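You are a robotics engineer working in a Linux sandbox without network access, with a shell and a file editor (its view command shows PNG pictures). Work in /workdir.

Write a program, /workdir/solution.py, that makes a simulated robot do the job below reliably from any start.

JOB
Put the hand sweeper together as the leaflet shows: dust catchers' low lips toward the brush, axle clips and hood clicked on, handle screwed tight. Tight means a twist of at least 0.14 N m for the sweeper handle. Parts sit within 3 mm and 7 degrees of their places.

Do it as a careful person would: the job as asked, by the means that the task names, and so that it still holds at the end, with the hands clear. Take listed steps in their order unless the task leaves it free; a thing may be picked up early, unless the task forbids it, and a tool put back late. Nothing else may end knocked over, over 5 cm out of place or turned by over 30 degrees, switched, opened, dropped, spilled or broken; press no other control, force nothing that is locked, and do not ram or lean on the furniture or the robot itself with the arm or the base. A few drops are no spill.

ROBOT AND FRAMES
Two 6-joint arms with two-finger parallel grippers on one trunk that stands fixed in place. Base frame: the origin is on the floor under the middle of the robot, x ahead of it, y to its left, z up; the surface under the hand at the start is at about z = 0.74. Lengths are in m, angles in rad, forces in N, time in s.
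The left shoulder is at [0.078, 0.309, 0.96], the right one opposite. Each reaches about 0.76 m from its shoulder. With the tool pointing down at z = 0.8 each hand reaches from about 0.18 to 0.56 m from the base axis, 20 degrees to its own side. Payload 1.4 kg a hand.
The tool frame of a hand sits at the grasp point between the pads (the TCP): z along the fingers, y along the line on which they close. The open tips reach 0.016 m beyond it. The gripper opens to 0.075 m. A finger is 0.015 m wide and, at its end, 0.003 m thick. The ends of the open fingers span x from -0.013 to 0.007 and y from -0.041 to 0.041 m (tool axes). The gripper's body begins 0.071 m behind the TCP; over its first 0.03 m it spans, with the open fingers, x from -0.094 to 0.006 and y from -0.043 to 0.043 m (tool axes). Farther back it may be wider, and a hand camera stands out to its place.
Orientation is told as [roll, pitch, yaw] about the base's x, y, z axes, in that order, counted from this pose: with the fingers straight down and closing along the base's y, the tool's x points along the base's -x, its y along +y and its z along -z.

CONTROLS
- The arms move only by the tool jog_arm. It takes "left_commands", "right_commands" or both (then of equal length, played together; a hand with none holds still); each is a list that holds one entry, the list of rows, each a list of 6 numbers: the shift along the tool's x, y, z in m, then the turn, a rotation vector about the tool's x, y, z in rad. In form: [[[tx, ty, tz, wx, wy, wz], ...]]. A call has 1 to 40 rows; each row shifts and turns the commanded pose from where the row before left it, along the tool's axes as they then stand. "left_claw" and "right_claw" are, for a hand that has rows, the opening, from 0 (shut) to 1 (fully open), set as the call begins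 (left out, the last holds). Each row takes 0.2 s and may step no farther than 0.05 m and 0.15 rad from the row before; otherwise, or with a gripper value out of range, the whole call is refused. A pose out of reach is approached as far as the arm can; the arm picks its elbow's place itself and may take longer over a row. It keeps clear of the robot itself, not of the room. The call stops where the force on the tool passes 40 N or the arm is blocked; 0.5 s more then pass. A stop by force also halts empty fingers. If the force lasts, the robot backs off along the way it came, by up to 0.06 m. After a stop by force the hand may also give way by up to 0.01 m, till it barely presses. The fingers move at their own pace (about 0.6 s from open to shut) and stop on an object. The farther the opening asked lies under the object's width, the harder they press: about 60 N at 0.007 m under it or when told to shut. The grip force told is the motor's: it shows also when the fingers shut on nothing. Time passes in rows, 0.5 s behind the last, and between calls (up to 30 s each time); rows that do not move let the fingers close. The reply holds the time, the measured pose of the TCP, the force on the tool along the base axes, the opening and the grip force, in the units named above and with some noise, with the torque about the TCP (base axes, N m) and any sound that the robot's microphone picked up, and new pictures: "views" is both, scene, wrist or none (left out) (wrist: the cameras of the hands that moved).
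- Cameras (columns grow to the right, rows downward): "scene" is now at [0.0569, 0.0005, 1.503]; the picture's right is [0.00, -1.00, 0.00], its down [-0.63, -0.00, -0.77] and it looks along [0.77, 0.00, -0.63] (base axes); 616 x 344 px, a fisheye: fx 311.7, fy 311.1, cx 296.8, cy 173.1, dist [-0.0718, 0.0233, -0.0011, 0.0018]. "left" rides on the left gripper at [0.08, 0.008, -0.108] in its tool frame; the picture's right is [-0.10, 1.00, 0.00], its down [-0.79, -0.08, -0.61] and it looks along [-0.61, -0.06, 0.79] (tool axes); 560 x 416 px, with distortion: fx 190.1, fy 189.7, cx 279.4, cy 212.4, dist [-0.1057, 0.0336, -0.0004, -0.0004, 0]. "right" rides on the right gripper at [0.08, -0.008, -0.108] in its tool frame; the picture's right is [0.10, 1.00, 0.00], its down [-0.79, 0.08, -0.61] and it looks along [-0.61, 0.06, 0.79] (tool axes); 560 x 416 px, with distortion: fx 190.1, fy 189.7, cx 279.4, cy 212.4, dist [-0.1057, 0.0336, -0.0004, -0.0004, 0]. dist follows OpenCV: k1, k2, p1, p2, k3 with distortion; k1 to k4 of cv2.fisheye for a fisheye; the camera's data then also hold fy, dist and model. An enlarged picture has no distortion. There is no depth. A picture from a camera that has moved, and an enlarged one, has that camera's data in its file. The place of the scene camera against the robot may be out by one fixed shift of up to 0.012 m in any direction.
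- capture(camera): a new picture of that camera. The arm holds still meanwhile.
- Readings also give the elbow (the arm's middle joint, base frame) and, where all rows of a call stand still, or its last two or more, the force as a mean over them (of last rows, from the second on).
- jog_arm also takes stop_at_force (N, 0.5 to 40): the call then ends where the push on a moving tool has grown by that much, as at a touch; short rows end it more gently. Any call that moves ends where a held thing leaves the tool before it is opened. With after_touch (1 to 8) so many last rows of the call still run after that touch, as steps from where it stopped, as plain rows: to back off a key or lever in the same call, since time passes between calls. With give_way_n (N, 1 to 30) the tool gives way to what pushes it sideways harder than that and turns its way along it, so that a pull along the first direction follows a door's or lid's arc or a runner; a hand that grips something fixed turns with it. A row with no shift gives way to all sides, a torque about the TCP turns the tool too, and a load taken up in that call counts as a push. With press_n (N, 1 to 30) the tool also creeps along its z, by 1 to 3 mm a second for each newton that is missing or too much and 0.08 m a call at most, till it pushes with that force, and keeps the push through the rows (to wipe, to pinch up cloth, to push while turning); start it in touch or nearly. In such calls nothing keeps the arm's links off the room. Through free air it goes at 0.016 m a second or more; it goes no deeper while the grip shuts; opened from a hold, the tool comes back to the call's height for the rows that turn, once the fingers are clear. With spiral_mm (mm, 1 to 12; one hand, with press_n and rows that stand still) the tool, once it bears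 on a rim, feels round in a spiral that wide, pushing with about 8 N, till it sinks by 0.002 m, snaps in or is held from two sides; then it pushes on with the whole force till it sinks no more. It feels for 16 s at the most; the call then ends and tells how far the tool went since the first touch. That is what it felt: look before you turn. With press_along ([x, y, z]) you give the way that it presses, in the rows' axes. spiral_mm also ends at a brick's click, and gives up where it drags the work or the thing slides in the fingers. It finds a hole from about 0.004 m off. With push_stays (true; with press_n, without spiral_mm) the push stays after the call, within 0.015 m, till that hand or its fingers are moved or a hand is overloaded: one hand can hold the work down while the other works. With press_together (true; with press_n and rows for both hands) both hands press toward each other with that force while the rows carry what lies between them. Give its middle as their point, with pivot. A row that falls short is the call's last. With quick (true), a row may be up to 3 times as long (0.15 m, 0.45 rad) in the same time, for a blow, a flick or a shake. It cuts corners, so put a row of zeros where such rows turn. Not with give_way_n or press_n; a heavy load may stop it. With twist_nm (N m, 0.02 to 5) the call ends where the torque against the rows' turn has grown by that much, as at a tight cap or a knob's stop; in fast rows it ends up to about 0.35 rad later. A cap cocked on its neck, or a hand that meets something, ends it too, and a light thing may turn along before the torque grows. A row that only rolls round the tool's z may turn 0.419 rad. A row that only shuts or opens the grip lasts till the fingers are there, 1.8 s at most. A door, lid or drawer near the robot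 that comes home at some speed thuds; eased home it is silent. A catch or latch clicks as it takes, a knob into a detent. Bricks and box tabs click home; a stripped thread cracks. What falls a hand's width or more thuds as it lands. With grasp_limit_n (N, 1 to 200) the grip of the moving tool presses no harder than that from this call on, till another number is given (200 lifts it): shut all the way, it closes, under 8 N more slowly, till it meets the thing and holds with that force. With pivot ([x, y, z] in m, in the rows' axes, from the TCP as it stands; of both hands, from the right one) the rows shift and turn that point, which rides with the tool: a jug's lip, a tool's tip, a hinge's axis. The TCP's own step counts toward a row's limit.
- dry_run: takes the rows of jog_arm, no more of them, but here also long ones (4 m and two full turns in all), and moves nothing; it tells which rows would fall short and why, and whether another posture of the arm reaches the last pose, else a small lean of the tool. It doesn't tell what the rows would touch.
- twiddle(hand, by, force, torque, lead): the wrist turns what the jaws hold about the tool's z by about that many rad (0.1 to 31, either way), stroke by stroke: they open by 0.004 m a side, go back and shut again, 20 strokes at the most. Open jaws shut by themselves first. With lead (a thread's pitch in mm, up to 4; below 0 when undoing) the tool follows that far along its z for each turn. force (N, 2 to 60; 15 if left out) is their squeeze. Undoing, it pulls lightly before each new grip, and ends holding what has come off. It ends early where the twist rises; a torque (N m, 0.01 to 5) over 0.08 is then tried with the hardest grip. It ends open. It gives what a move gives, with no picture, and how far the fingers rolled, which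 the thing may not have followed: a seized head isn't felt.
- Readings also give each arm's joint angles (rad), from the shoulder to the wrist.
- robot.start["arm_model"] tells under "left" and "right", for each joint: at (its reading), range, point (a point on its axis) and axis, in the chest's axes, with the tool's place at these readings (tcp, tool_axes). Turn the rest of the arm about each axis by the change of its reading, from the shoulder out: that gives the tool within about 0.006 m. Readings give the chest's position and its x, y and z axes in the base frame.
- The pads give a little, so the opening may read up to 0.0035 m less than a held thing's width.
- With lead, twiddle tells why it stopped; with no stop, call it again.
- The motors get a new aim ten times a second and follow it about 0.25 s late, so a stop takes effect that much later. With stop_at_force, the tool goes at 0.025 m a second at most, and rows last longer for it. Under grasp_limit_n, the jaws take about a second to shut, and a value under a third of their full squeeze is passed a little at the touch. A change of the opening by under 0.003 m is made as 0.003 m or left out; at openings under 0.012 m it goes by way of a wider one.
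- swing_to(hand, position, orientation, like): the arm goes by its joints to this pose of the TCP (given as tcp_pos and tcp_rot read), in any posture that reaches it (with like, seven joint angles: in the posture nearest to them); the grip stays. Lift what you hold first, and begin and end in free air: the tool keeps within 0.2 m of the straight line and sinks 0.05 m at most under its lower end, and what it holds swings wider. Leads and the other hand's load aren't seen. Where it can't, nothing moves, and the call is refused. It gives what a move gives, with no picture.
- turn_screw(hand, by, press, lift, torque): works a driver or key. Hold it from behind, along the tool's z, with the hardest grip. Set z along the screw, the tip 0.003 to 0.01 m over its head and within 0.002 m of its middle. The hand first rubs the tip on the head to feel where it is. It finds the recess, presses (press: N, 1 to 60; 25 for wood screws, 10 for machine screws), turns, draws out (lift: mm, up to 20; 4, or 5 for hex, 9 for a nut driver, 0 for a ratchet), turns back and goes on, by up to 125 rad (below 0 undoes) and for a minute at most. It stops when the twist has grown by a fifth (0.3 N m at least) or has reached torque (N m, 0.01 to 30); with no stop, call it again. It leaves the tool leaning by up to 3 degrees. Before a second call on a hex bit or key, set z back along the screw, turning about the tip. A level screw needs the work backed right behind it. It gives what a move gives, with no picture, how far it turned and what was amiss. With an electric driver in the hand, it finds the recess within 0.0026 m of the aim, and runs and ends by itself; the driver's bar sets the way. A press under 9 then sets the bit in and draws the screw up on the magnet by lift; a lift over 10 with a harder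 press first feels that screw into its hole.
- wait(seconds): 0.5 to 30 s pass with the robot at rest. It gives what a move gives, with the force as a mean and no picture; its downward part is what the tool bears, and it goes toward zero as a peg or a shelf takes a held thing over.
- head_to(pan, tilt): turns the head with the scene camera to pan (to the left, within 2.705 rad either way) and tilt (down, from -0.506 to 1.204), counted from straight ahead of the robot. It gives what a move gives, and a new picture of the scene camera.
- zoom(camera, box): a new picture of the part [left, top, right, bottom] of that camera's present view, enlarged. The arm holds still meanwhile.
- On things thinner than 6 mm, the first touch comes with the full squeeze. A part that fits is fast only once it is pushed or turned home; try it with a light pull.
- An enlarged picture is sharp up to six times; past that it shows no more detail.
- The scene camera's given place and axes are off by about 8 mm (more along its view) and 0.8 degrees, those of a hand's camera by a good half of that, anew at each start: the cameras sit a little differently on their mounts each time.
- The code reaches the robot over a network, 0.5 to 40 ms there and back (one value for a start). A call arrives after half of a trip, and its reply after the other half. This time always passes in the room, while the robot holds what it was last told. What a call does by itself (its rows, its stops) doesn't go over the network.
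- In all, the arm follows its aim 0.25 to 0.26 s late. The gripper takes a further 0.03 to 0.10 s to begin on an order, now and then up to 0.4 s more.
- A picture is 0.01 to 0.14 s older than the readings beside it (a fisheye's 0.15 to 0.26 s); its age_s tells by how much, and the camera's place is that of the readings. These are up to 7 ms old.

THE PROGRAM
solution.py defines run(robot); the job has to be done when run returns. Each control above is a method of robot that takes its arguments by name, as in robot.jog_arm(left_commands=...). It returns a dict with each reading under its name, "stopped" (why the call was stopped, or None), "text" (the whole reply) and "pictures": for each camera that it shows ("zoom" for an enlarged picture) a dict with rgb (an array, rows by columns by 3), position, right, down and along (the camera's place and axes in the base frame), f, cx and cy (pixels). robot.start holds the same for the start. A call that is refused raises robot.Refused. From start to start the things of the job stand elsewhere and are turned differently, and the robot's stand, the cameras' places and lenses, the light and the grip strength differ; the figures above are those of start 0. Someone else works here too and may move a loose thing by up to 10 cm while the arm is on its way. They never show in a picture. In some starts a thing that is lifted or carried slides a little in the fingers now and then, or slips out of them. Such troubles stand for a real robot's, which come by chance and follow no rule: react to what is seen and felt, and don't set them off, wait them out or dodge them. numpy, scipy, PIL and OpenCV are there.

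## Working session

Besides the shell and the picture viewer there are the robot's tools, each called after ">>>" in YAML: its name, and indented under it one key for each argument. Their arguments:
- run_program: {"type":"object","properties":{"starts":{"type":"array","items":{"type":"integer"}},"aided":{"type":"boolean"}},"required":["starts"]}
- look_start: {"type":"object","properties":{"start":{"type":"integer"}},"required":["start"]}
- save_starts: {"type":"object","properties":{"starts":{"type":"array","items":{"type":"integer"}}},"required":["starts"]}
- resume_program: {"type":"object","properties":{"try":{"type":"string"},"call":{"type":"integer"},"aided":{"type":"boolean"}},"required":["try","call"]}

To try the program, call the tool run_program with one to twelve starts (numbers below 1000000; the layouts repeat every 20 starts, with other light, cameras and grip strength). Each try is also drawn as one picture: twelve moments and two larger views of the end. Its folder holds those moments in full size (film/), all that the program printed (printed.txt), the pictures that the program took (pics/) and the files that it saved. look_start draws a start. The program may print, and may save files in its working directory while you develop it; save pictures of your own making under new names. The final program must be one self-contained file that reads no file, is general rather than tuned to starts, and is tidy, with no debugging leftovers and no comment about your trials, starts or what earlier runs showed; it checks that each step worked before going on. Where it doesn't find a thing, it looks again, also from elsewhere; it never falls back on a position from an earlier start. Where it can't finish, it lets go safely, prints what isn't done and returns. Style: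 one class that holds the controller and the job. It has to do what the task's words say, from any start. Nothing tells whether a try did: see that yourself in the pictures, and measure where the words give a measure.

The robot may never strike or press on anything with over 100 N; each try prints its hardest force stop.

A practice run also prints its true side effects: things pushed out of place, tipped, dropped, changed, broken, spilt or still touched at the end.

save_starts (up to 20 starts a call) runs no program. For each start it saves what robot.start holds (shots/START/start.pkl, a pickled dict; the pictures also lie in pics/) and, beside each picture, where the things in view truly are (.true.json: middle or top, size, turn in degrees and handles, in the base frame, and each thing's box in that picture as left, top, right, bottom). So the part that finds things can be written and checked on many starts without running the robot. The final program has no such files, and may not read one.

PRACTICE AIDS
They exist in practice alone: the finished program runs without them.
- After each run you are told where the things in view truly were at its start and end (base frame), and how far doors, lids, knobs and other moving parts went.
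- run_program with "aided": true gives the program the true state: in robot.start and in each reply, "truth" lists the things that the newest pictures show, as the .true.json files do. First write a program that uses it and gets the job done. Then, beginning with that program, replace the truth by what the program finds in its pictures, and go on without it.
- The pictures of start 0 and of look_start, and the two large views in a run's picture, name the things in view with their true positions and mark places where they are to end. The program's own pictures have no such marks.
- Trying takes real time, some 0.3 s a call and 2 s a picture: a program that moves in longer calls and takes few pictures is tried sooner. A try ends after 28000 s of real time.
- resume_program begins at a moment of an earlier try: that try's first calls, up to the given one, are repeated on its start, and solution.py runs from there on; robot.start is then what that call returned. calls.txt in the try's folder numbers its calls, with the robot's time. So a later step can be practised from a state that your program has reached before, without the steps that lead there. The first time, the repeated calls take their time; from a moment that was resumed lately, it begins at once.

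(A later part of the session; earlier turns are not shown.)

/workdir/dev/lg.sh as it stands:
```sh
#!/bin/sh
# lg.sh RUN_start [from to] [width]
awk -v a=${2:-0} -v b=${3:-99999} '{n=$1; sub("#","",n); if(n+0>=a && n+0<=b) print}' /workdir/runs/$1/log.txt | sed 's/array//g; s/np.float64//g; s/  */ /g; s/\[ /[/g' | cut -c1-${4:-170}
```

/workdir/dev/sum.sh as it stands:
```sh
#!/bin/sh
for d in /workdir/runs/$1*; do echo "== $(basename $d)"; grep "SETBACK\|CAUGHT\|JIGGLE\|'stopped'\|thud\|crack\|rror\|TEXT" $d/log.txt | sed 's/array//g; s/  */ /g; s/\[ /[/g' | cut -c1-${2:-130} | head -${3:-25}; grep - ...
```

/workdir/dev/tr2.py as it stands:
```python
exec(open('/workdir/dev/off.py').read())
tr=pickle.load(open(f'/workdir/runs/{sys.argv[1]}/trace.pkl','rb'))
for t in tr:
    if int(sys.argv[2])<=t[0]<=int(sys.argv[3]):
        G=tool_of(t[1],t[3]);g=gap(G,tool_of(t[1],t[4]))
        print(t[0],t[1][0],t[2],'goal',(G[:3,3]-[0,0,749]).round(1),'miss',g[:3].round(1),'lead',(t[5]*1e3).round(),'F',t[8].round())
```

```bash
cd /workdir; dev/sum.sh 037 200 30
```

```text
== 037_start21
#475 t799 SETBACK the handle does not come tight
The sweeper is put together.
== 037_start22
#172 t246 SETBACK the fingers missed the axle clip
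#458 t688 SETBACK the axle clip is not where it was
 #510 jog_arm {'stopped': 'stopped in row 2 (left hand): the arm was blocked; the commanded pose is now the measured one'}
 #511 jog_arm {'stopped': 'stopped in row 6 (left hand): the arm was blocked; the commanded pose is now the measured one'}
 #512 jog_arm {'stopped': 'stopped in row 6 (left hand): the arm was blocked; the commanded pose is now the measured one'}
 #513 jog_arm {'stopped': 'stopped in row 7 (left hand): the arm was blocked; the commanded pose is now the measured one'}
#513 t767 CAUGHT axle clip l 18 from [-14.9 6.7 4.5 1.5 2. -0.1] to [-18.9 5.1 -5.3 0.5 1.9 -0.5] push 3.5 [[-14.9, 6.7, -12.5], [-14.9, 6.7, -9.5], [-14.9, 6.7, -7.0], [-14.9, 6.7, -2.5], [-9.9, 5.4,
#514 t769 SETBACK the axle clip does not click on
#715 t1044 SETBACK the fingers do not get down to the handle
#728 t1060 SETBACK the fingers do not get down to the handle
#741 t1076 SETBACK the fingers do not get down to the handle
#754 t1093 SETBACK the fingers do not get down to the handle
gave up
== 037_start23
#312 t437 CAUGHT brush comb l 28 from [-0.2 -0.6 26.8 0. 0.4 -0. ] to [-1.1 -0.8 7.6 0.3 1.4 -0.1] push 3.5 [[1.2, -1.2, 0.3], [0.3, -0.5, -0.8], [-0.9, -0.2, -0.7], [-1.3, 0.4, 1.4], [-0.0, 0.3, 0.0]
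#345 t478 CAUGHT brush comb l 30 from [0.1 -0.1 28. 0.1 -0.1 -0. ] to [4.8 -3.9 15.5 -0.5 -0.3 0.2] push 3.5 [[-1.5, 0.3, -1.9], [-1.5, 0.5, -1.6], [1.4, -0.7, 1.9], [1.6, -1.1, 2.6], [5.5, -3.6, 7.5]
#356 t491 CAUGHT brush comb l 29 from [-0.2 -0.1 28.1 0.1 0.3 0. ] to [-0.7 -1.7 7.8 0.2 1.6 -0.2] push 3.5 [[2.0, -1.2, 0.7], [0.7, -0.5, 0.7], [-1.4, 0.1, -2.2], [-2.0, 0.3, -0.9], [0.5, -0.8, 1.7],
#428 t582 CAUGHT handle r 52 from [3. 3.3 25.5 0.4 -0.6 -0. ] to [4.4 5.3 11.5 0.1 -0.3 0. ] push 3.5 [[4.6, 5.6, 2.4], [4.1, 4.6, 0.5], [4.0, 4.3, 1.5], [4.0, 4.6, 2.9], [4.9, 5.7, 6.3]]
The sweeper is put together.
== 037_start24
#349 t497 CAUGHT hood l 19 from [-1.5 0.6 19.6 0.2 0.6 0.2] to [1.9 -0.6 3.9 0.2 0.8 0.1] push 3.5 [[-2.2, 1.0, -2.0], [-0.5, 0.2, -0.5], [1.0, -0.0, 1.4], [2.8, -0.5, 0.9], [2.4, -0.2, 5.5]]
#361 t509 CAUGHT hood l 19 from [-1.3 0.6 21.5 0. 0.3 0. ] to [-0.4 -0. 2.6 0.2 1. -0.1] push 3.5 [[-2.7, 1.2, -1.5], [2.1, -0.8, -0.5], [2.8, -0.9, 1.1], [2.4, -1.1, 1.3], [0.3, 0.2, 4.1]]
The sweeper is put together.
== 037_start25
#339 t469 CAUGHT brush comb l 39 from [-0.1 -0.4 27.5 0.4 -0.1 -0.2] to [0.2 -1.5 8.1 0.3 0.7 -0.4] push 3.5 [[0.6, -1.3, 0.1], [-0.8, -0.1, -0.6], [-0.5, -0.6, 0.5], [0.0, -0.4, 0.3], [0.3, -0.4, 0.7
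The sweeper is put together.
== 037_start26
#260 t358 CAUGHT axle clip r 38 from [-1. 0.3 19.3 -0.1 0.2 0.1] to [2.4 3.7 6. 0.1 -0. 0.1] push 3.5 [[-2.0, 0.1, -2.4], [-2.1, -0.4, -1.2], [-0.4, 0.9, -1.4], [-0.1, 1.6, 1.9], [2.9, 3.9, 8.2]]
 #274 jog_arm {'stopped': 'stopped in row 2 (right hand): the arm was blocked; the commanded pose is now the measured one', 'heard': 'snap'}
#321 t456 CAUGHT dust catcher l 28 from [19.7 -5.1 64.7 -0.3 -2.3 -0. ] to [13.7 -4.3 28.7 0.5 1.1 -0.3] push 3.5 [[16.2, -3.0, 3.0], [14.8, -2.6, -1.5], [14.7, -2.6, 1.1], [14.5, -2.6, 2.7], [14.8, -
#344 t481 CAUGHT dust catcher l 29 from [21.1 -5.5 64.2 -1. -3.2 0.1] to [16.1 -3. 28.3 0.1 -0.2 0.5] push 3.5 [[16.4, -2.9, -0.6], [16.9, -2.8, 2.1], [15.8, -2.7, -0.3], [15.9, -2.5, 1.5], [16.3, -2.
#394 t541 CAUGHT dust catcher l 10 from [16. -5.3 49.5 -0.4 -1.7 0.1] to [17.6 -8.1 39.4 -1.8 0.5 0.2] push 3.5 [[19.7, -6.5, 9.9], [18.9, -7.4, 12.1], [18.0, -9.6, 12.5], [18.2, -7.7, 12.0]]
#417 t565 CAUGHT dust catcher l 9 from [16. -6. 55. -1.6 -1.6 -0.2] to [12.2 -4.4 28.3 -0.8 1.3 -0.1] push 3.5 [[15.0, -4.4, -0.1], [14.4, -4.3, -0.1], [13.6, -3.5, -0.2], [12.8, -3.8, 1.9], [12.8, -3
#433 t581 CAUGHT dust catcher l 9 from [7. -2.8 44. -0.5 -0.6 0. ] to [5.8 -1.4 24.6 0.4 1.1 0.1] push 3.5 [[7.1, -1.9, -1.2], [8.2, -2.3, -0.9], [8.8, -2.5, 1.5], [6.6, -1.3, 0.6], [6.3, -1.2, 3.2], 
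#447 t594 CAUGHT dust catcher l 9 from [9.5 -3.3 46.8 -0. -1. 0. ] to [8.5 -3. 30.3 0.5 0.7 0.1] push 3.5 [[10.1, -2.6, -3.1], [10.1, -2.6, -0.1], [10.0, -2.0, 1.0], [9.3, -1.7, 3.2], [9.2, -1.8, 9.1]
#464 t611 CAUGHT dust catcher l 10 from [10.6 -3.5 47.3 -0.2 -1.4 0.1] to [10.5 -3.3 29.9 0.4 0.1 0.1] push 3.5 [[10.1, -2.0, -1.3], [10.7, -2.0, -0.9], [10.8, -2.0, 1.6], [10.0, -2.0, 3.3], [10.5, -3
#486 t632 CAUGHT dust catcher l 9 from [14.7 -4.9 48.9 0.3 -1.1 -0. ] to [13.6 -5.2 35. 0.6 0.5 0. ] push 3.5 [[14.5, -3.5, -1.6], [15.1, -3.7, 1.2], [15.0, -3.7, 3.8], [14.8, -3.8, 8.1]]
#502 t648 CAUGHT dust catcher l 9 from [6.9 -2.8 44. -0. -0.7 0.1] to [7.1 -2. 30.3 0.6 0.4 0.2] push 3.5 [[7.8, -2.2, -4.2], [7.8, -2.2, -1.2], [7.8, -2.2, 1.3], [7.4, -2.1, 2.7], [7.2, -2.2, 8.6]]
#524 t670 CAUGHT dust catcher l 10 from [18.7 -6. 51.9 -0.1 -2.7 0.1] to [18. -6.5 39. -0.1 -0.3 0.4] push 3.5 [[20.7, -6.7, 10.5], [20.4, -7.1, 12.9], [19.1, -9.3, 12.7], [18.4, -6.6, 11.5]]
#525 t672 SETBACK the dust catcher catches on the frame
#571 t732 CAUGHT dust catcher l 19 from [10.4 -3.2 45.5 0. -1.1 0.2] to [6.6 -0.5 25.7 1.1 0.9 0.2] push 3.5 [[8.9, -2.1, -2.8], [8.9, -2.1, 0.2], [8.5, -1.2, 0.6], [7.4, -0.4, -0.8], [7.1, -0.1, 4.1]
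#595 t755 CAUGHT dust catcher l 19 from [8.8 -2.4 41.9 0. -0.9 0.1] to [9. -2. 30. 0.6 -0. 0.1] push 3.5 [[9.6, -1.9, -1.8], [10.4, -2.1, -2.1], [10.4, -2.1, 0.6], [10.0, -1.9, 4.0], [8.9, -1.9, 8.1]]
#644 t810 CAUGHT brush comb l 47 from [2.2 -0.7 31.4 0.5 -1. 0.1] to [-0.6 -0.1 3.1 1.1 0.7 0.1] push 3.5 [[3.7, -0.5, 3.1], [1.9, -0.1, 0.8], [1.0, 0.7, 0.4], [0.0, 1.2, -0.3], [0.5, 0.9, 0.9], [0.3,
#669 t834 CAUGHT brush comb l 47 from [3. -0.7 31.8 0.1 -0.6 0.1] to [-0.8 0.8 2.8 0.8 1.3 0.1] push 3.5 [[2.7, 0.3, 0.7], [2.8, 0.6, 1.6], [1.9, 1.4, 0.8], [0.9, 1.5, 2.0], [-0.3, 2.1, -1.3], [0.2, 1
#688 t853 CAUGHT brush comb l 49 from [-2.9 1.1 26. 0.4 0.5 -0.1] to [-1.2 0.8 2.9 0.7 1. 0.2] push 3.5 [[2.9, -0.5, 4.0], [2.0, 0.2, -1.8], [2.0, 0.1, 0.9], [0.6, 0.7, 1.0], [-1.3, 1.4, -1.0], [-0.9,
#710 t875 CAUGHT brush comb l 54 from [-3.5 1.5 24.7 0.6 0.8 0.1] to [4.4 -1.9 15.6 -0.2 -0.8 0.5] push 3.5 [[-3.5, 1.5, -0.3], [-0.0, 0.8, -0.1], [0.3, 0.6, -0.8], [1.9, 0.1, 2.4], [5.7, -1.2, 7.6]]
#733 t900 CAUGHT brush comb l 56 from [-3.2 1.1 24.6 0.7 0.7 0. ] to [3.5 -0. 8.1 0.5 -0.4 0.5] push 3.5 [[-3.2, 1.1, -0.4], [-0.0, 0.5, 0.4], [0.2, 0.7, -0.5], [1.7, 0.1, 1.9], [2.5, 0.3, 2.6], [4.2,
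#753 t920 CAUGHT brush comb l 55 from [4.4 -0.9 31.7 0.6 -0.5 0.1] to [2.2 1.6 6.5 1.6 0.6 0.2] push 3.5 [[3.9, 0.6, 0.9], [2.7, 0.8, 0.3], [2.3, 1.1, 0.4], [1.1, 1.7, 0.3], [2.0, 1.1, 1.8], [2.8, 1.5
#769 t942 CAUGHT brush comb l 58 from [-4.7 1.2 24. 0.6 0.6 0.2] to [3.7 -1.5 16. -0.1 -1.2 0.4] push 3.5 [[-4.7, 1.2, -1.0], [0.8, 0.2, 0.3], [2.0, -0.4, 2.4], [1.5, -0.2, 2.3], [4.5, -1.0, 7.7]]
#793 t966 CAUGHT brush comb l 55 from [-1.6 0.8 26.2 0.1 0.7 0.1] to [2.8 -0.1 7.6 0. 0.2 0.2] push 3.5 [[0.2, 0.9, -1.1], [0.8, 1.0, 1.5], [2.0, 0.3, 1.3], [0.4, 0.8, -0.4], [0.6, 0.8, 2.4], [3.3, 0.
#794 t968 SETBACK the brush comb catches on the frame
#807 t992 SETBACK the brush comb is not where it was
#815 t1010 SETBACK the brush comb is not where it was
#823 t1028 SETBACK the brush comb is not where it was
#837 t1053 SETBACK the brush comb is not where it was
#878 t1108 CAUGHT brush comb l 53 from [0.7 -0.2 28. -0.3 0.7 0. ] to [4.5 -2.6 15.8 -0.2 0.7 -0.1] push 3.5 [[1.4, -0.6, 2.2], [1.8, -0.5, 1.6], [0.3, -0.2, -0.2], [0.3, -0.3, 3.2], [3.5, -1.7, 8.3]]
#899 t1130 SETBACK the brush comb is not where it was
gave up
== 037_start27
#181 t259 SETBACK the fingers missed the axle clip
#278 t406 CAUGHT dust catcher l 40 from [-6. 2.8 30.8 1.2 1.3 -0. ] to [0.8 0.6 22.8 0.8 0.4 0.1] push 3.5 [[-6.0, 2.8, -7.2], [-6.0, 2.8, -4.2], [-6.0, 2.8, -1.7], [1.3, 1.3, 0.4], [1.5, 0.8, 3.0], [
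The sweeper is put together.
== 037_start31
#114 t160 CAUGHT wheel r 19 from [-0.7 -0.5 37.1 0.4 0.7 0. ] to [2.4 1.5 20.7 0.3 0.7 0. ] push 3.5 [[0.0, -0.1, -0.4], [-1.5, -1.0, -2.8], [-1.5, -1.0, -0.3], [-2.0, -1.5, -0.5], [3.2, 2.1, 3.5], [2
The sweeper is put together.
== 037_start32
#159 t220 SETBACK the axle clip lies otherwise than it seemed
#217 t314 SETBACK the fingers missed the axle clip
#286 t424 CAUGHT dust catcher l 29 from [2.3 -0. 44.3 -0.5 0.6 -0.1] to [0.7 1.6 27.5 -0.1 2. 0. ] push 3.5 [[0.3, 1.5, -3.7], [0.3, 1.5, -0.7], [0.8, 1.3, 1.5], [-0.1, 1.5, 2.4], [0.1, 1.7, 8.3]]
#309 t445 CAUGHT dust catcher l 32 from [-0.1 0.7 40.5 -0.7 0.4 0.1] to [0.8 1.3 26.5 -0.6 1.3 0.3] push 3.5 [[0.7, 1.2, -2.3], [0.7, 1.3, 0.6], [1.6, 1.3, 2.3], [0.1, 1.7, 2.5], [0.4, 1.7, 8.4]]
#330 t466 CAUGHT dust catcher l 36 from [-2. 0.7 40.2 -0.6 1.1 -0.1] to [3.8 0.9 28.8 -0.6 0.7 -0.1] push 3.5 [[-1.5, 1.2, -2.8], [-1.0, 1.1, -1.1], [-0.6, 1.0, 0.8], [2.0, 0.8, 2.3], [3.8, 0.9, 8.6]]
#344 t481 CAUGHT dust catcher l 38 from [-0. 0.2 39.1 -0.2 0. -0. ] to [1.6 -0.4 28. -0.2 0.5 -0.1] push 3.5 [[-0.7, 0.4, -1.5], [-1.8, 0.8, -2.4], [-0.2, 0.5, 0.2], [-0.6, 0.5, 2.2], [1.6, 0.2, 8.0]]
#363 t499 CAUGHT dust catcher l 40 from [-0.7 0.5 39. -0.7 0.6 -0.2] to [1.5 1.1 29.7 -0.6 0.8 -0.1] push 3.5 [[-2.0, 1.0, -3.1], [-2.0, 1.0, -0.1], [1.8, 0.8, 0.8], [1.6, 0.7, 3.0], [1.5, 0.8, 8.8]]
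#405 t552 CAUGHT dust catcher l 8 from [0.4 -0.8 39.8 -1. 0.5 -0.2] to [0. 0.9 29.7 -0.6 1.3 -0. ] push 3.5 [[0.7, -0.5, -0.3], [-0.5, 0.4, -2.8], [-0.5, 0.4, -0.3], [-0.7, 0.8, 3.4], [0.0, 0.5, 8.6]]
#420 t567 CAUGHT dust catcher l 8 from [1.6 -1.3 40.8 -0.5 0.1 0.2] to [0.7 2. 28.8 0.5 1.3 0.4] push 3.5 [[2.8, -0.3, -1.5], [1.7, -0.1, 0.1], [1.9, -0.2, 1.8], [-0.2, 0.7, 2.5], [0.3, 0.6, 8.1]]
#493 t654 CAUGHT brush comb l 40 from [-0.3 0.2 26.8 -0. -0. -0. ] to [7.5 2.8 15.7 0.8 -0.9 0.3] push 3.5 [[1.5, 0.2, 1.1], [1.0, 0.7, 0.0], [0.8, 0.7, -0.5], [0.8, 1.0, 3.1], [6.9, 1.5, 8.1]]
#509 t670 CAUGHT brush comb l 39 from [0.1 1.2 25.1 -1.5 0.9 0. ] to [4.1 3.5 19.6 -1.1 0.7 0.3] push 3.5 [[2.0, 2.4, 0.3], [3.4, 2.0, 2.2], [2.2, 2.6, 0.8], [4.3, 3.2, 5.0]]
#524 t685 CAUGHT brush comb l 40 from [1. 0.1 28.3 -0.3 -0.3 -0. ] to [9. 3.6 16.3 0.8 -0.9 0.3] push 3.5 [[2.6, 0.5, 0.7], [1.5, 1.6, -0.1], [0.1, 2.3, -1.0], [1.9, 2.3, 3.4], [9.6, 3.1, 8.5]]
The sweeper is put together.
== 037_start35
#234 t341 CAUGHT axle clip l 19 from [0.4 -0.6 22.1 -0. 0.1 0.1] to [4. -1.6 5.9 0.4 0.1 0.2] push 3.5 [[1.4, -1.5, 2.0], [-0.6, -0.3, -1.5], [-0.7, -0.2, 0.4], [0.6, -1.0, 0.8], [3.6, -1.4, 7.6]]
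#335 t484 CAUGHT brush comb l 52 from [-0.2 0.2 28.9 0.8 0.4 0. ] to [-1.7 0.1 3.1 1.2 1.3 0.2] push 3.5 [[0.4, -1.0, 0.3], [0.6, -0.6, 0.7], [-0.2, -0.5, 0.4], [-1.4, 0.4, -1.1], [-1.0, 0.3, -0.9], [
#347 t497 CAUGHT brush comb l 53 from [2.1 -1. 30.2 -0.2 0. -0. ] to [2.1 3.2 13.1 1.6 0.4 0.3] push 3.5 [[2.2, -1.0, 1.5], [0.6, -0.3, -0.6], [0.2, 0.6, 0.1], [-0.6, 1.2, 1.6], [3.2, 2.7, 6.0]]
#358 t509 CAUGHT brush comb l 54 from [-0.8 0.5 27.6 0.4 0.3 0.2] to [-1.2 0.4 3.4 0.7 1. 0.3] push 3.5 [[1.5, -1.2, 1.4], [0.9, -1.2, 1.1], [-0.2, 0.2, -0.2], [-1.1, 0.7, -1.2], [-0.9, 0.6, 0.2], [-0
#370 t522 CAUGHT brush comb l 55 from [2.3 -1.3 31.9 -0.2 0.1 0.1] to [3.1 -1. 7.5 0.1 0.4 0.3] push 3.5 [[0.7, -0.5, 1.4], [-0.4, 0.7, -1.7], [-0.5, 0.7, -1.0], [-0.1, 0.7, -0.5], [1.6, -0.6, 2.7], [
#381 t535 CAUGHT brush comb l 55 from [-1.3 0.7 28.9 -0.1 0.2 -0.1] to [-0.7 0.3 3.3 0.1 0.5 0.4] push 3.5 [[-0.1, -0.2, 0.4], [0.4, -0.2, -0.2], [0.7, -0.7, -0.5], [0.4, -0.2, 0.9], [-0.3, 0.0, 0.6],
#390 t545 CAUGHT brush comb l 56 from [-0.1 0.1 27.7 0.2 0.1 0.1] to [3.9 1.4 14.3 1. -0.4 0.5] push 3.5 [[0.6, 0.0, -0.8], [0.8, -0.4, 0.8], [-0.2, 0.3, 0.1], [0.0, 0.5, 1.8], [4.3, 0.6, 6.9]]
#402 t558 CAUGHT brush comb l 57 from [-0.4 0.4 27.6 0.3 0.4 0. ] to [3.3 -0.9 7.3 0.2 -0.1 0.4] push 3.5 [[-0.4, 0.5, -0.5], [-1.1, 0.6, -1.2], [-0.7, 0.8, -0.7], [0.0, 0.3, 0.2], [1.6, -0.4, 3.0], [
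#417 t576 CAUGHT brush comb l 57 from [0.4 -0.1 27.2 -0.2 0.4 -0. ] to [1.5 1.5 3.2 0.3 -0. 0.7] push 3.5 [[1.3, -0.3, 0.3], [-0.4, 0.6, 0.1], [-1.5, 1.4, -1.7], [-1.0, 1.4, -1.4], [-1.2, 1.9, 0.5], [
#418 t578 SETBACK the brush comb catches on the frame
#472 t654 SETBACK no brush comb is found within reach
#483 t673 SETBACK the brush comb is not where it was
#501 t702 SETBACK no brush comb is found within reach
#519 t730 SETBACK no brush comb is found within reach
#537 t759 SETBACK no brush comb is found within reach
#555 t787 SETBACK no brush comb is found within reach
gave up
== 037_start37
#204 t302 CAUGHT axle clip r 30 from [-0. -0.2 18.1 -0.5 -0.2 -0.1] to [0.7 1.5 5.9 -0.4 -0. 0.1] push 3.5 [[-0.4, -0.3, -2.2], [-0.3, -0.6, 0.0], [0.2, 0.2, 1.7], [1.6, 1.5, 1.2], [1.2, 1.2, 7.8]]
#311 t442 CAUGHT brush comb l 28 from [-1.5 0.6 26.9 -0.1 0.2 0.1] to [0.2 0.2 7.7 0.1 0.8 0.2] push 3.5 [[-0.0, 0.1, 0.8], [1.0, -0.3, -0.2], [0.3, -0.1, -0.6], [0.8, -0.3, 1.1], [0.3, 0.1, 0.7], [0.
#330 t461 CAUGHT brush comb l 28 from [-1.1 0.4 26.6 0.8 -0.1 0. ] to [0.5 -0.5 8.7 0.9 0.3 -0.1] push 3.5 [[0.7, -0.8, 1.2], [-0.9, 0.3, -0.7], [-1.6, 0.4, -1.3], [-0.9, 0.1, -0.4], [0.6, -0.2, 1.1],
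#435 t593 CAUGHT handle r 54 from [4.4 5.5 28.4 1. -1.3 0. ] to [4.9 6.4 10.6 0.6 -0.8 0. ] push 3.5 [[5.9, 6.9, 6.6], [4.7, 5.8, -1.1], [4.6, 5.1, -1.5], [4.2, 5.7, 2.7], [5.6, 6.8, 5.9]]
The sweeper is put together.
== 037_start38
#190 t279 SETBACK the axle clip lies otherwise than it seemed
#222 t323 SETBACK the fingers do not get down to the axle clip
#232 t339 SETBACK the fingers do not get down to the axle clip
#256 t379 SETBACK the fingers do not get down to the axle clip
#266 t401 SETBACK the fingers do not get down to the axle clip
#275 t423 SETBACK the fingers do not get down to the axle clip
#290 t447 SETBACK the fingers do not get down to the axle clip
gave up
```

```bash
cd /workdir; dev/lg.sh 037_start26 286 322 210; python3 dev/tr2.py 037_start26 296 322
```

```text
#286 t393 GRIP miss [1.16 -2.66 -1.4 0.43 -0.1 -0.14]
#290 t396 look UNSURE left [(0.74, 23), (0.64, 14)] at [-140.6 349.64 75.86] surprise [-0.34 -0.18 -0.18 -0.02 0.12 0.08]
#290 t396 load [(0.6, 336), (0.6, 336)] in frame [-177.97 355.55 30.03 0.36 1.43 -10.07] by [0.62 1.47 1.74 0.27 0.34 -0.02] op 29.0
#290 t396 plan dust catcher (13.8, 'left', 'lay', ([-120., 216., 0., 0., 0., 180.])) cpu 1.6
#293 t411 look left [(0.94, 276)] at [-110.94 216.68 72.05] surprise [2.24 -3.81 1.24 -0.38 -0.61 0.21]
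#293 t411 load [(0.64, 338)] in frame [-153.7 209.7 26.55 0.41 1.06 -179.77] by [0.09 0.25 0.16 0.1 -0.03 -0.05] op 29.0
#294 t414 LET GO at [-159.29 215.56 0.58 -0.09 0.23 -179.56] F [0. -0.8 2. ]
#297 t418 plan dust catcher (16.8, 'left', 'lay', ([-80., 324., 0., 0., 0., -150.])) cpu 1.7
#297 t418 plan dust catcher (0.7, 'left', 'put', ([90.84, -0.11, 4.12, -0.06, -0. , 179.86])) cpu 0.0
#297 t418 PICK left dust catcher [-120. 216. 0. 0. 0. 180.] tool [0. -30. -0.]
#299 t424 look left [(0.84, 384)] at [-124.32 216.57 89.99] surprise [-0.83 -0.09 -1.52 -0.16 0.07 0.03]
#299 t424 find dust catcher [(0.72, 472), (0.73, 471), (0.73, 471), (0.72, 472), (0.72, 471), (0.73, 471), (0.5, 457), (0.33, 456), (0.39, 475), (0.09, 382), (0.15, 422), (0.12, 377), (0.11, 395), (0.11, 395), 
#301 t432 look left [(0.83, 335)] at [-119.23 212.72 70.21] surprise [0.23 -1.19 0.05 -0.15 -0.11 -0.27]
#301 t432 refit dust catcher [(0.72, 500)] [-116.91 216.06 0.13 -0.06 -0.25 -179.07] by [0.12 -0.12 -0.2 -0.06 0.02 0. ]
#302 t434 GRIP miss [-1.1 -3.06 0.78 -0.17 -0.27 0.08]
#305 t437 look left [(0.8, 290)] at [-116.92 213.89 77.77] surprise [-0.13 0.25 -0.5 -0.08 -0.03 0.12]
#305 t437 load [(0.67, 480)] in frame [-153.68 213.63 32.09 -0.36 0.61 -178.56] by [0.87 -0.2 0.66 0.12 -0.53 0.14] op 4.0
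#305 t437 plan dust catcher (0.4, 'left', 'put', ([90.84, -0.11, 4.12, -0.06, -0. , 179.86])) cpu 0.0
#307 t442 look left [(0.81, 413)] at [89.93 1.86 102.86] surprise [0.12 1.71 -0.13 0.2 0.05 -0.35]
#307 t442 load [(0.6, 479), (0.6, 479)] in frame [54.05 2.19 57.17 -0.54 1.11 -179.91] by [0.67 0.14 -0.23 0.17 -0.89 0.13] op 4.0
#309 t444 look left [(0.78, 368)] at [89.3 0.32 90.6 ] surprise [-0.44 0.64 -0.22 -0.02 -0.06 0.05]
#309 t444 frame [39.88 -0.01 0.11 0.05 0.01 -0.12]
#309 t444 load [(0.6, 481), (0.59, 482)] in frame [52.05 0.6 45.03 -0.48 -0.39 179.94] by [-0.38 0.04 0.18 0.03 0.3 0.02] op 4.0
#321 t456 CAUGHT dust catcher l 28 from [19.7 -5.1 64.7 -0.3 -2.3 -0. ] to [13.7 -4.3 28.7 0.5 1.1 -0.3] push 3.5 [[16.2, -3.0, 3.0], [14.8, -2.6, -1.5], [14.7, -2.6, 1.1], [14.5, -2.6, 2.7], [14.8, -2.4, 8.2]]
296 l 2 goal [357.3 366.1  42.4] miss [1.3 0.4 0.7] lead [0. 0. 0. 0. 0. 0.] F [-0. -0. -0.]
297 l 7 goal [357.3 366.3  77.2] miss [4.2 0.6 2. ] lead [  2. -12. -12.   5.   0.  -2.] F [-2. -0. -1.]
298 l 21 goal [348.8 359.8  78.9] miss [0.5 0.8 0.4] lead [ 8. 16.  8. -7.  7.  6.] F [1. 1. 2.]
300 l 2 goal [352.7 360.1  59.8] miss [ 1.3 -1.8 -0.2] lead [-10.  16.   9.  -7.   7.   4.] F [0. 1. 2.]
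302 l 7 goal [352.3 360.7  35.4] miss [ 1.4 -2.7 -0.2] lead [-3. 15. 10. -8.  7.  1.] F [ 1. -0.  1.]
303 l 3 goal [352.3 360.7  35.4] miss [ 1.  -2.7 -0.7] lead [-3. 15. 10. -8.  7.  1.] F [-0. -0.  2.]
304 l 6 goal [352.3 360.8  65.2] miss [ 4.  -2.   1.8] lead [ -1. -12. -12.   5.   7.  -0.] F [ 0.  0. -4.]
306 l 20 goal [562.9 154.6  93. ] miss [ 2.1 -0.   2.5] lead [-10.  15.  10.  -8.   7.   2.] F [0. 0. 1.]
308 l 2 goal [562.5 152.6  83.4] miss [ 2.  -0.4  0.2] lead [-10.  14. -10. -10.  -7.   2.] F [-4.  2. -1.]
310 l 1 goal [564.5 151.9  83.5] miss [ 3.5 -0.9  4. ] lead [-3. -0.  0. -2.  0. -4.] F [-4.  1. -0.]
311 l 1 goal [568.  151.   87.5] miss [ 3.5 -1.3  5.4] lead [-3. -0.  0. -2.  0. -4.] F [ 1.  0. -1.]
312 l 1 goal [571.5 149.6  92.9] miss [ 3.  -0.6  3.5] lead [-1. -0.  0. -2.  0. -4.] F [-4.  2. -0.]
313 l 1 goal [574.5 149.   96.4] miss [ 1.8 -0.6  2.7] lead [-1. -0.  0. -2.  0. -4.] F [-6.  2. -1.]
314 l 1 goal [576.3 148.4  99.1] miss [ 2.1 -1.2  3.4] lead [-0. -0.  0. -2.  0. -4.] F [-1. -0.  0.]
315 l 1 goal [578.4 147.2 102.5] miss [ 2.8 -0.5  3.6] lead [ 1. -0.  0. -2.  0. -4.] F [-8.  3. -2.]
316 l 3 goal [581.2 146.7 106.1] miss [ -1.9   1.3 -22.7] lead [  0.  12.   0. -10.   0.  -4.] F [-6.  2. -0.]
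317 l 3 goal [575.8 148.5  80.8] miss [ 2.7 -0.3 -4.6] lead [  0.  12.   0. -10.   0.  -4.] F [-4.  2. -0.]
318 l 3 goal [574.4 148.9  75.1] miss [ 3.9 -0.7  1.2] lead [  0.  12.   0. -10.   0.  -4.] F [-2.  1. -0.]
319 l 3 goal [574.1 149.   74.2] miss [ 4.2 -0.9 -0.7] lead [  0.  12.   0. -10.   0.  -4.] F [-2.  0.  0.]
320 l 3 goal [572.8 149.5  68.9] miss [ 5.8 -1.2  4.1] lead [  0.  12.   0. -10.   0.  -4.] F [-1.  0.  2.]
321 l 1 goal [570.6 150.2  60.7] miss [ 7.2 -3.4 10.9] lead [  0.  12.   0. -10.   0.  -4.] F [-2.  2.  5.]
322 l 7 goal [563.1 151.8  93.2] miss [ 2.9 -0.6 -1.7] lead [  4. -12.  12. -10.  -7.   2.] F [ 6. -2. -0.]
```

```bash
cd /workdir; cat > dev/tr3.py <<'E'
import pickle,sys,numpy as np
np.set_printoptions(precision=0,suppress=True,linewidth=200)
T=pickle.load(open(f'/workdir/runs/{sys.argv[1]}/trace.pkl','rb'));last={}
for n,side,rows,goal,joints,lead,lags,aim,F,op,tq in T:
    if int(sys.argv[2])<=n<=int(sys.argv[3]):
        f=lambda v:' '.join(f'{x*1e3:4.0f}' for x in v)
        print(n,side[0],f'{rows:2d}','moved',f(joints-last.get(side,joints)),'| aim-q',f(aim-joints),'| F',F, '| lags',f(lags[0]),'/',f(lags[1]) if len(sys.argv)>4 else '')
    last[side]=joints
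E
python3 dev/tr3.py 037_start26 300 322 1; echo; python3 dev/tr3.py 037_start26 20 45 1
```

```text
300 l  2 moved  -14   76   16  -90   11   18 | aim-q    1   11   14   -9   -4   -9 | F [0. 1. 2.] | lags  -10  -12  -12   -7   -7  -10 /    8   16    9    5    7    4
302 l  7 moved    0   81   40 -126   -2   -2 | aim-q   10   14    7    2   -1   -9 | F [ 1. -0.  1.] | lags  -10  -12  -12   -8   -7  -10 /    8   15   10    5    7    2
303 l  3 moved    0    3   -2    3    1    0 | aim-q   10   12    9   -1   -2  -10 | F [-0. -0.  2.] | lags  -10  -12  -12   -8   -7  -10 /    8   15   10    5    7    2
304 l  6 moved    0 -105  -49  145    1    0 | aim-q   13  -12   -6   11   -4  -12 | F [ 0.  0. -4.] | lags  -10  -12  -12   -8   -7  -10 /    8   15   10    5    7    2
306 l 20 moved -519  736 -1271  553  241  438 | aim-q  -10   11   25  -16    1   -2 | F [0. 0. 1.] | lags  -10  -12  -12   -8   -7  -10 /    8   15   10    5    7    2
308 l  2 moved   -1   33  -18    4  -10    2 | aim-q   -8   -1   19  -28  -13    5 | F [-4.  2. -1.] | lags  -10  -12  -12  -10   -7  -10 /    8   14   12    5    7    2
310 l  1 moved    0    0  -14    1    0    2 | aim-q   -3   -3   19   -9  -11    4 | F [-4.  1. -0.] | lags  -10  -12  -12  -10   -7  -10 /    8   12   12    5    7    2
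311 l  1 moved    0    3  -25   13   -1    1 | aim-q   -3   -3   25  -15  -12    3 | F [ 1.  0. -1.] | lags  -10  -12  -12  -10   -7  -10 /    8   12   12    5    7    2
312 l  1 moved    0    2  -16    5    2    1 | aim-q   -1   -3   16   -7  -15   -5 | F [-4.  2. -0.] | lags  -10  -12  -12  -10   -7  -10 /    8   12   12    5    7    2
313 l  1 moved    0    2  -13    6   -0    1 | aim-q   -1   -2   13   -8  -16   -6 | F [-6.  2. -1.] | lags  -10  -12  -12  -10   -7  -10 /    8   12   12    5    7    2
314 l  1 moved    0   -1  -11    3   -5   -6 | aim-q   -0    0   11   -5  -13   -4 | F [-1. -0.  0.] | lags  -10  -12  -12  -10   -7  -10 /    8   12   12    5    7    2
315 l  1 moved    0    5  -21   10    3    3 | aim-q    1   -5   21  -13   -4    3 | F [-8.  3. -2.] | lags  -10  -12  -12  -10   -7  -10 /    8   12   12    5    7    2
316 l  3 moved    0   55  -20    6    4   -1 | aim-q    0    6   20  -15   -4   -4 | F [-6.  2. -0.] | lags  -10  -12  -12  -10   -7  -10 /    8   12   12    5    7    2
317 l  3 moved    0   17   -6    1   -1   -1 | aim-q    0   -0   26  -16   -3   -3 | F [-4.  2. -0.] | lags  -10  -12  -12  -10   -7  -10 /    8   12   12    5    7    2
318 l  3 moved    0   -1    1   -0    0    0 | aim-q    0    2   25  -16   -3   -3 | F [-2.  1. -0.] | lags  -10  -12  -12  -10   -7  -10 /    8   12   12    5    7    2
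319 l  3 moved    0    8   -5    1   -1   -1 | aim-q    0    5   29  -16   -2   -3 | F [-2.  0.  0.] | lags  -10  -12  -12  -10   -7  -10 /    8   12   12    5    7    2
320 l  3 moved    0    2   -2    1    2    2 | aim-q    0   18   31  -17   -4   -4 | F [-1.  0.  2.] | lags  -10  -12  -12  -10   -7  -10 /    8   12   12    5    7    2
321 l  1 moved    0    2    0   -0  -11   -2 | aim-q    0   38   44   -2    1   -1 | F [-2.  2.  5.] | lags  -10  -12  -12  -10   -7  -10 /    8   12   12    5    7    2
322 l  7 moved    1 -103  116  -29    1    4 | aim-q    3  -31   39  -21   -8    2 | F [ 6. -2. -0.] | lags  -10  -12  -12  -10   -7  -10 /    8   12   12    5    7    2

20 l  3 moved   -0   -0    3   -5    1   -2 | aim-q   -4    6    9   -7    2    4 | F [1. 1. 1.] | lags   -8  -11   -7   -7   -6   -7 /    9    9    7    6    6    5
21 l  6 moved    0  -83  -40  128   -2   -2 | aim-q   -5  -15   -7    5    4    7 | F [-1. -0. -2.] | lags   -8  -11   -7   -7   -6   -7 /    9    9    7    6    6    5
23 l 13 moved   82  608 -1050  442  -25  -76 | aim-q   11   11    4  -12   -8   -8 | F [ 1. -1.  1.] | lags   -8  -11   -7   -7   -6   -7 /    9    9    7    6    6    5
25 l  1 moved    2   15    2  -11    1   -2 | aim-q    9    7    6  -17   -7   -8 | F [-2.  1.  0.] | lags   -8  -11   -7   -7   -6   -7 /    9   10    7    6    6    5
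27 l  1 moved    0    3   -8    5    2    1 | aim-q    7    8   -5   -6   -2   -4 | F [-5.  0.  0.] | lags   -8  -11   -7   -8   -6   -7 /    9   10    7    6    6    5
29 l  1 moved    1    2   -5   -1   -2   -2 | aim-q    5    7   -3   -2    6   -0 | F [-5.  1. -1.] | lags   -8  -11   -7   -8   -6   -7 /    9   10    7    6    6    5
31 l  1 moved    0   -2    3   -2   -1    3 | aim-q    4   -1    1   -1   -7   -2 | F [ 4. -0. -0.] | lags   -8  -11   -7   -8   -6   -7 /    9   10    7    6    6    5
32 l  1 moved    0    1   -1    1   -2   -2 | aim-q    1   -1    1   -2   -7   -5 | F [1. 0. 0.] | lags   -8  -11   -7   -8   -6   -7 /    9   10    7    6    6    5
33 l  3 moved    0    3   -3    1    2   -0 | aim-q    1   12    3  -19   -2   -1 | F [-3.  1.  1.] | lags   -8  -11   -7   -8   -6   -7 /    9   10    7    6    6    5
34 l  3 moved    0   15    1  -13   -0    0 | aim-q    1    7    3  -18   -2   -1 | F [-3.  1.  0.] | lags   -8  -11   -7   -8   -6   -7 /    9   10    7    6    6    5
35 l  3 moved    0    5    1  -11   -1   -1 | aim-q    1   11    2  -16   -1    0 | F [-3.  1. -1.] | lags   -8  -11   -7   -8   -6   -7 /    9   10    7    6    6    5
36 l  3 moved    0   18    1  -19   -0   -0 | aim-q    1    9    1   -5   -1    0 | F [-3.  0.  1.] | lags   -8  -11   -7   -8   -6   -7 /    9   10    7    6    6    5
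37 l  3 moved    0   15   -4    2    1    1 | aim-q    1    5    5   -7   -2   -0 | F [-4. -0.  1.] | lags   -8  -11   -7   -8   -6   -7 /    9   10    7    6    6    5
38 l  3 moved    0   -3    8  -10   -1   -1 | aim-q    1   19   -3   -2   -1    0 | F [-0.  0.  2.] | lags   -8  -11   -7   -8   -6   -7 /    9   10    7    6    6    5
39 l  1 moved    0   17   -5    2   -0    0 | aim-q    1   22   13    1   -3    1 | F [-3. -0.  4.] | lags   -8  -11   -7   -8   -6   -7 /    9   10    7    6    6    5
40 l  3 moved    0    1   -1    1   -1    1 | aim-q    1   26   14   -7   -2   -0 | F [-2.  0.  4.] | lags   -8  -11   -7   -8   -6   -7 /    9   10    7    6    6    5
41 l  1 moved    0   -1    1   -2    1   -0 | aim-q    2    1   -1    2   -1    0 | F [ 2.  0. -1.] | lags   -8  -11   -7   -8   -6   -7 /    9   10    7    6    6    5
42 l  2 moved    0    0   -0    0    2   -1 | aim-q    2    1   -1    2   -3    2 | F [ 0. -0.  0.] | lags   -8  -11   -7   -8   -6   -7 /    9   10    7    6    6    5
43 l  7 moved    0  -41  -55  103    1    2 | aim-q   -1  -13  -17   14   -3    1 | F [-0.  0. -1.] | lags   -8  -11   -7   -8   -6   -7 /    9   10    7    6    6    5
45 l  8 moved -236 -507  799 -154   12  235 | aim-q   -6  -13   13   -9    8    6 | F [ 2. -2. -0.] | lags   -8  -11   -7   -8   -6   -7 /    9   10    7    6    6    5
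```

```bash
cd /workdir; dev/lg.sh 037_start22 400 514 200 | cut -c1-230 | grep -v "frame \[" | head -120
```

```text
#404 t581 look right [(0.77, 145)] at [90.21 -228.01 57.48] surprise [-1.15 0.77 -1.42 -0.1 0.04 0.06]
#404 t581 find axle clip [(0.95, 183), (0.94, 139), (0.96, 152), (0.96, 183), (0.95, 139)] [123.03 -233.51 5.24 -96.47 0.08 99.69]
#404 t581 plan axle clip (33.2, 'right', 'pull', ([123.03, -233.51, 5.24, -96.47, 0.08, 99.69])) cpu 4.1
#404 t581 PULL right axle clip [123.03 -233.51 5.24 -96.47 0.08 99.69] tool [35. -0. -70.08] [-45. 0. 0.]
#406 t587 look right [(0.83, 100)] at [106.88 -238.13 80.3 ] surprise [0.34 -0.85 1.36 -0.06 -0.15 -0.19]
#406 t587 find axle clip [(0.88, 252), (0.95, 211), (0.88, 251), (0.95, 211)] [123.1 -233.02 5.31 -96.5 0.02 99.92]
#408 t589 look right [(0.85, 100)] at [103.74 -238.99 45.83] surprise [-0.68 -0.35 -0.01 0.01 -0.04 -0.07]
#408 t589 refit axle clip [(0.9, 221)] [122.53 -232.87 6.1 -96.33 0.08 99.81] by [-0.57 0.16 0.79 -0.09 0.16 -0.11]
#413 t596 look right [(0.87, 122)] at [58.7 -238.12 58.14] surprise [-1.26 0.4 -1.14 -0.09 0.05 -0.03]
#413 t596 find axle clip [(0.05, 179), (0.04, 176), (0.88, 128), (0.94, 141), (0.93, 140), (0.92, 157), (0.94, 140), (0.93, 139), (0.49, 136), (0.41, 146), (0.36, 149), (0.47, 112), (0.29, 178), (0.18
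#413 t596 plan axle clip (33.2, 'right', 'pull', ([120.14, -233.72, 5.27, -96.51, -0. , 99.57])) cpu 3.7
#413 t596 PULL right axle clip [120.14 -233.72 5.27 -96.51 -0. 99.57] tool [35. 0. -70.01] [-45. 0. 0.]
#415 t605 look right [(0.81, 94)] at [98.23 -237.88 69.36] surprise [0.02 -1.3 0.04 -0.07 -0.02 -0.17]
#415 t605 find axle clip [(0.86, 265), (0.88, 236), (0.86, 265), (0.88, 234)] [119.97 -233.5 5.38 -96.51 0.05 99.7 ]
#417 t607 look right [(0.84, 103)] at [100.4 -237.37 45.45] surprise [0.02 -0.39 0.28 -0.08 -0.05 -0.04]
#417 t607 refit axle clip [(0.9, 220)] [119.42 -233.28 6.08 -96.4 0.12 99.63] by [-0.55 0.22 0.7 -0.09 0.1 -0.07]
#422 t615 look right [(0.88, 108)] at [55.02 -236.96 58.77] surprise [-1.45 1.25 -0.68 -0.05 0.13 0.12]
#422 t615 find axle clip [(0.06, 202), (0.06, 148), (0.03, 164), (0.92, 140), (0.93, 140), (0.93, 138), (0.9, 165), (0.93, 140), (0.93, 138), (0.52, 139), (0.47, 145), (0.36, 145), (0.51, 148), (0.46,
#422 t615 plan axle clip (33.2, 'right', 'pull', ([118.24, -233.97, 5.26, -96.52, 0.01, 99.36])) cpu 3.8
#422 t615 PULL right axle clip [118.24 -233.97 5.26 -96.52 0.01 99.36] tool [35. 0. -69.99] [-45. 0. 0.]
#424 t624 look right [(0.79, 117)] at [92.9 -241.28 63.96] surprise [0.27 -1.12 0.3 -0.19 -0.17 -0.2 ]
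#424 t624 find axle clip [(0.9, 256), (0.92, 210), (0.9, 256), (0.92, 210)] [117.97 -233.83 5.37 -96.49 -0.01 99.54]
#426 t625 look right [(0.79, 107)] at [97.29 -240.01 49.08] surprise [-0.58 -0.21 0.33 -0.06 -0.03 0. ]
#426 t625 refit axle clip [(0.89, 229)] [117.46 -233.66 6.07 -96.42 0.17 99.39] by [-0.5 0.17 0.69 -0.19 0.03 -0.15]
#431 t633 look right [(0.92, 104)] at [53.34 -237.75 57.32] surprise [-0.89 0.72 -0.38 -0.02 0.12 0.09]
#431 t633 find axle clip [(0.05, 199), (0.06, 161), (0.04, 163), (0.91, 133), (0.94, 141), (0.94, 140), (0.96, 157), (0.94, 141), (0.94, 140), (0.39, 121), (0.44, 144), (0.19, 131), (0.43, 107), (0.19
#431 t633 plan axle clip (33.2, 'right', 'pull', ([115.82, -234.27, 5.28, -96.52, -0.02, 98.96])) cpu 3.7
#431 t633 PULL right axle clip [115.82 -234.27 5.28 -96.52 -0.02 98.96] tool [35. 0. -69.95] [-45. 0. 0.]
#433 t642 look right [(0.79, 118)] at [93.72 -241.07 60.24] surprise [0.25 -1.37 0.55 -0.07 -0.12 -0.22]
#433 t642 find axle clip [(0.88, 257), (0.96, 204), (0.88, 257), (0.95, 200)] [115.57 -234.24 5.34 -96.51 0.02 99.09]
#435 t643 look right [(0.77, 109)] at [97.87 -239.83 47.05] surprise [-0.35 -0.2 -0.09 -0.05 -0.09 -0.05]
#435 t643 refit axle clip [(0.9, 230)] [115.08 -234.08 6.05 -96.67 0.12 99.04] by [-0.49 0.16 0.71 -0.06 -0.18 -0.06]
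#440 t651 look right [(0.93, 109)] at [51.1 -239.7 61.01] surprise [-1.3 0.56 -0.33 -0.01 0.02 0.04]
#440 t651 find axle clip [(0.09, 191), (0.08, 131), (0.06, 147), (0.95, 141), (0.97, 140), (0.97, 141), (0.96, 157), (0.97, 140), (0.97, 140), (0.27, 51), (0.21, 124), (0.23, 126), (0.4, 95), (0.16, 1
#440 t651 plan axle clip (33.2, 'right', 'pull', ([113.17, -234.7 , 5.27, -96.52, 0.02, 98.62])) cpu 3.7
#440 t651 PULL right axle clip [113.17 -234.7 5.27 -96.52 0.02 98.62] tool [35. 0. -69.91] [-45. 0. 0.]
#442 t660 look right [(0.76, 126)] at [90.95 -240.93 62.47] surprise [0.08 -0.89 -0.24 -0.13 -0.14 -0.14]
#442 t660 find axle clip [(0.89, 250), (0.94, 199), (0.9, 250), (0.94, 199)] [112.97 -234.76 5.3 -96.55 0.03 98.75]
#444 t661 look right [(0.79, 143)] at [94.44 -240. 44.54] surprise [-0.27 -0.35 -0.18 -0.09 -0.03 -0.14]
#444 t661 refit axle clip [(0.87, 206)] [112.68 -234.69 5.65 -96.61 0.33 98.53] by [-0.29 0.06 0.34 -0.29 -0.11 -0.22]
#449 t669 look right [(0.93, 112)] at [48.4 -240.16 58.84] surprise [-1.27 0.56 -0. -0.09 -0.04 -0.04]
#449 t669 find axle clip [(0.07, 206), (0.08, 135), (0.06, 149), (0.94, 139), (0.94, 140), (0.94, 140), (0.93, 153), (0.94, 140), (0.94, 140), (0.52, 143), (0.41, 135), (0.29, 131), (0.74, 159), (0.94
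#449 t669 plan axle clip (33.2, 'right', 'pull', ([110.89, -236.21, 5.27, -96.53, 0.06, 95.26])) cpu 3.9
#449 t669 PULL right axle clip [110.89 -236.21 5.27 -96.53 0.06 95.26] tool [35. 0. -69.92] [-45. 0. 0.]
#451 t678 look right [(0.8, 134)] at [87.8 -242.11 63.69] surprise [-0.14 -1.03 -0.26 -0.1 0.06 -0.15]
#451 t678 find axle clip [(0.88, 259), (0.94, 213), (0.88, 259), (0.94, 212)] [110.7 -236.33 5.3 -96.52 0.1 95.32]
#453 t680 look right [(0.78, 137)] at [92.39 -240.85 47.81] surprise [0.27 -0.01 0.79 -0.08 -0.09 -0.08]
#453 t680 refit axle clip [(0.86, 226)] [110.36 -236.15 5.67 -96.51 0.27 95.16] by [-0.34 0.18 0.37 -0.17 -0. -0.17]
#458 t688 look right [(0.93, 108)] at [46.59 -240.12 57.14] surprise [-1.44 0.75 -0.66 -0.09 0.07 0.02]
#458 t688 find axle clip [(0.21, 210), (0.1, 145), (0.1, 162), (0.43, 76), (0.19, 128), (0.32, 120), (0.4, 110), (0.5, 121), (0.47, 113), (0.33, 59), (0.19, 98), (0.15, 82), (0.29, 64), (0.23, 60), (0
#458 t688 SETBACK the axle clip is not where it was
#458 t688 == checkpoint recover
#463 t697 spotted [('axle clip', ([63.69, -243.71, 16.39, 119.6 , -0.95, 112.23]))]
#463 t697 plan axle clip (17.8, 'right', 'pass', ([-107.47, -160.3 , 115.32, 79.89, -17.75, 166.87])) cpu 0.1
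#463 t697 PICK right axle clip [63.69 -243.71 16.39 119.6 -0.95 112.23] tool [1.15 -34.39 21.58]
#465 t706 look right [(0.85, 286)] at [77.67 -239.34 68.3 ] surprise [0.14 0.7 -0.7 0.05 -0.06 -0.16]
#465 t706 find axle clip [(0.79, 195), (0.48, 269), (0.78, 195), (0.48, 264)] [64.75 -243.71 14.8 119.87 -0.17 111.81]
#467 t707 look right [(0.88, 264)] at [79.11 -238.3 45.94] surprise [0.06 0.36 -0.08 -0.02 -0.04 0.09]
#467 t707 refit axle clip [(0.93, 162)] [64.79 -243.9 14.82 120.81 -0.3 112.03] by [0.04 -0.18 0.02 -0.24 0.93 0.23]
#468 t710 GRIP miss [-2.93 0.78 -1.08 0.07 -0.4 -0.24]
#471 t713 look right [(0.9, 245)] at [74.06 -239.46 46.03] surprise [0.17 -0.99 -1.27 -0.19 0.09 -0.17]
#471 t713 plan axle clip (13.4, 'right', 'pass', ([-107.72, -161.03, 115.24, 80.5 , -18.44, 166.75])) cpu 0.0
#473 t718 look right [(0.84, 317)] at [-101.13 -160.69 131.18] surprise [-0.8 -2.94 2.37 -0.06 0.39 0.11]
#475 t723 look left [(0.92, 399)] at [-84.96 -64.65 132.54] surprise [-0.61 2.71 -0.85 0.26 0.1 -0.26]
#477 t725 look left [(0.92, 284)] at [-97.87 -112.8 126.67] surprise [-1.16 0.55 -1.56 -0.03 0.13 -0.31]
#479 t726 look left [(0.91, 272)] at [-99.21 -118.15 126.72] surprise [-0.66 0.02 -0.58 -0.06 0.04 -0.1 ]
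#480 t728 GRIP miss [0.84 1.03 -1.46 -0.14 0.24 0.01]
#481 t729 LET GO at [-146.55 -164.01 117.95 78.8 -18.95 167.01] F [1.59 0.36 -1.62]
#486 t738 look left [(0.9, 259)] at [-105.76 -136.28 123.41] surprise [-0.36 0.5 -0.92 -0.03 0.06 -0.12]
#486 t738 plan axle clip (4.5, 'left', 'put', ([39.92, -80.98, 27.79, -0.04, 0.01, 179.91])) cpu 0.0
#488 t744 look left [(0.87, 572)] at [31. -84.37 85.08] surprise [-0.23 -2.24 -2.89 -0.15 -0.06 0.18]
#490 t745 look left [(0.89, 541)] at [29.21 -82.49 71.35] surprise [-0.29 -0.24 -0.92 -0.06 0.06 0.06]
#492 t746 look left [(0.91, 532)] at [28.8 -82.19 71.29] surprise [0.2 -0.04 -0.1 0.01 0.03 0.07]
#494 t748 look left [(0.89, 551)] at [28.05 -81.76 71.74] surprise [-0.15 0.18 -0.31 0.02 0.02 0.01]
#496 t749 look left [(0.89, 554)] at [27.5 -81.45 72.09] surprise [-0.32 0. 0.15 -0.01 0.1 0.06]
#498 t751 look left [(0.89, 544)] at [29.14 -82.22 75.25] surprise [-0.14 0.1 0.34 0.01 0.02 -0.01]
#506 t758 PRESS from [-10.37 -75.66 29.71 -1.26 -1.05 179.88]
 #510 jog_arm {'stopped': 'stopped in row 2 (left hand): the arm was blocked; the commanded pose is now the measured one'}
 #511 jog_arm {'stopped': 'stopped in row 6 (left hand): the arm was blocked; the commanded pose is now the measured one'}
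 #512 jog_arm {'stopped': 'stopped in row 6 (left hand): the arm was blocked; the commanded pose is now the measured one'}
 #513 jog_arm {'stopped': 'stopped in row 7 (left hand): the arm was blocked; the commanded pose is now the measured one'}
#513 t767 pressed [[1.0, -0.0, 13.0], [-3.0, 0.0, 18.0], [-2.0, 2.0, 23.0], [-3.0, 2.0, 5.0], [-5.0, 4.0, 4.0], [-2.0, 2.0, 6.0], [-2.0, 2.0, 7.0]] [-18.91 -75.87 22.75 -0.45 -1.89 179.48]
#513 t767 CAUGHT axle clip l 18 from [-14.9 6.7 4.5 1.5 2. -0.1] to [-18.9 5.1 -5.3 0.5 1.9 -0.5] push 3.5 [[-14.9, 6.7, -12.5], [-14.9, 6.7, -9.5], [-14.9, 6.7, -7.0], [-14.9, 6.7, -2.5], [-9.9, 5.4,
#514 t769 SETBACK the axle clip does not click on
#514 t769 == checkpoint recover
```

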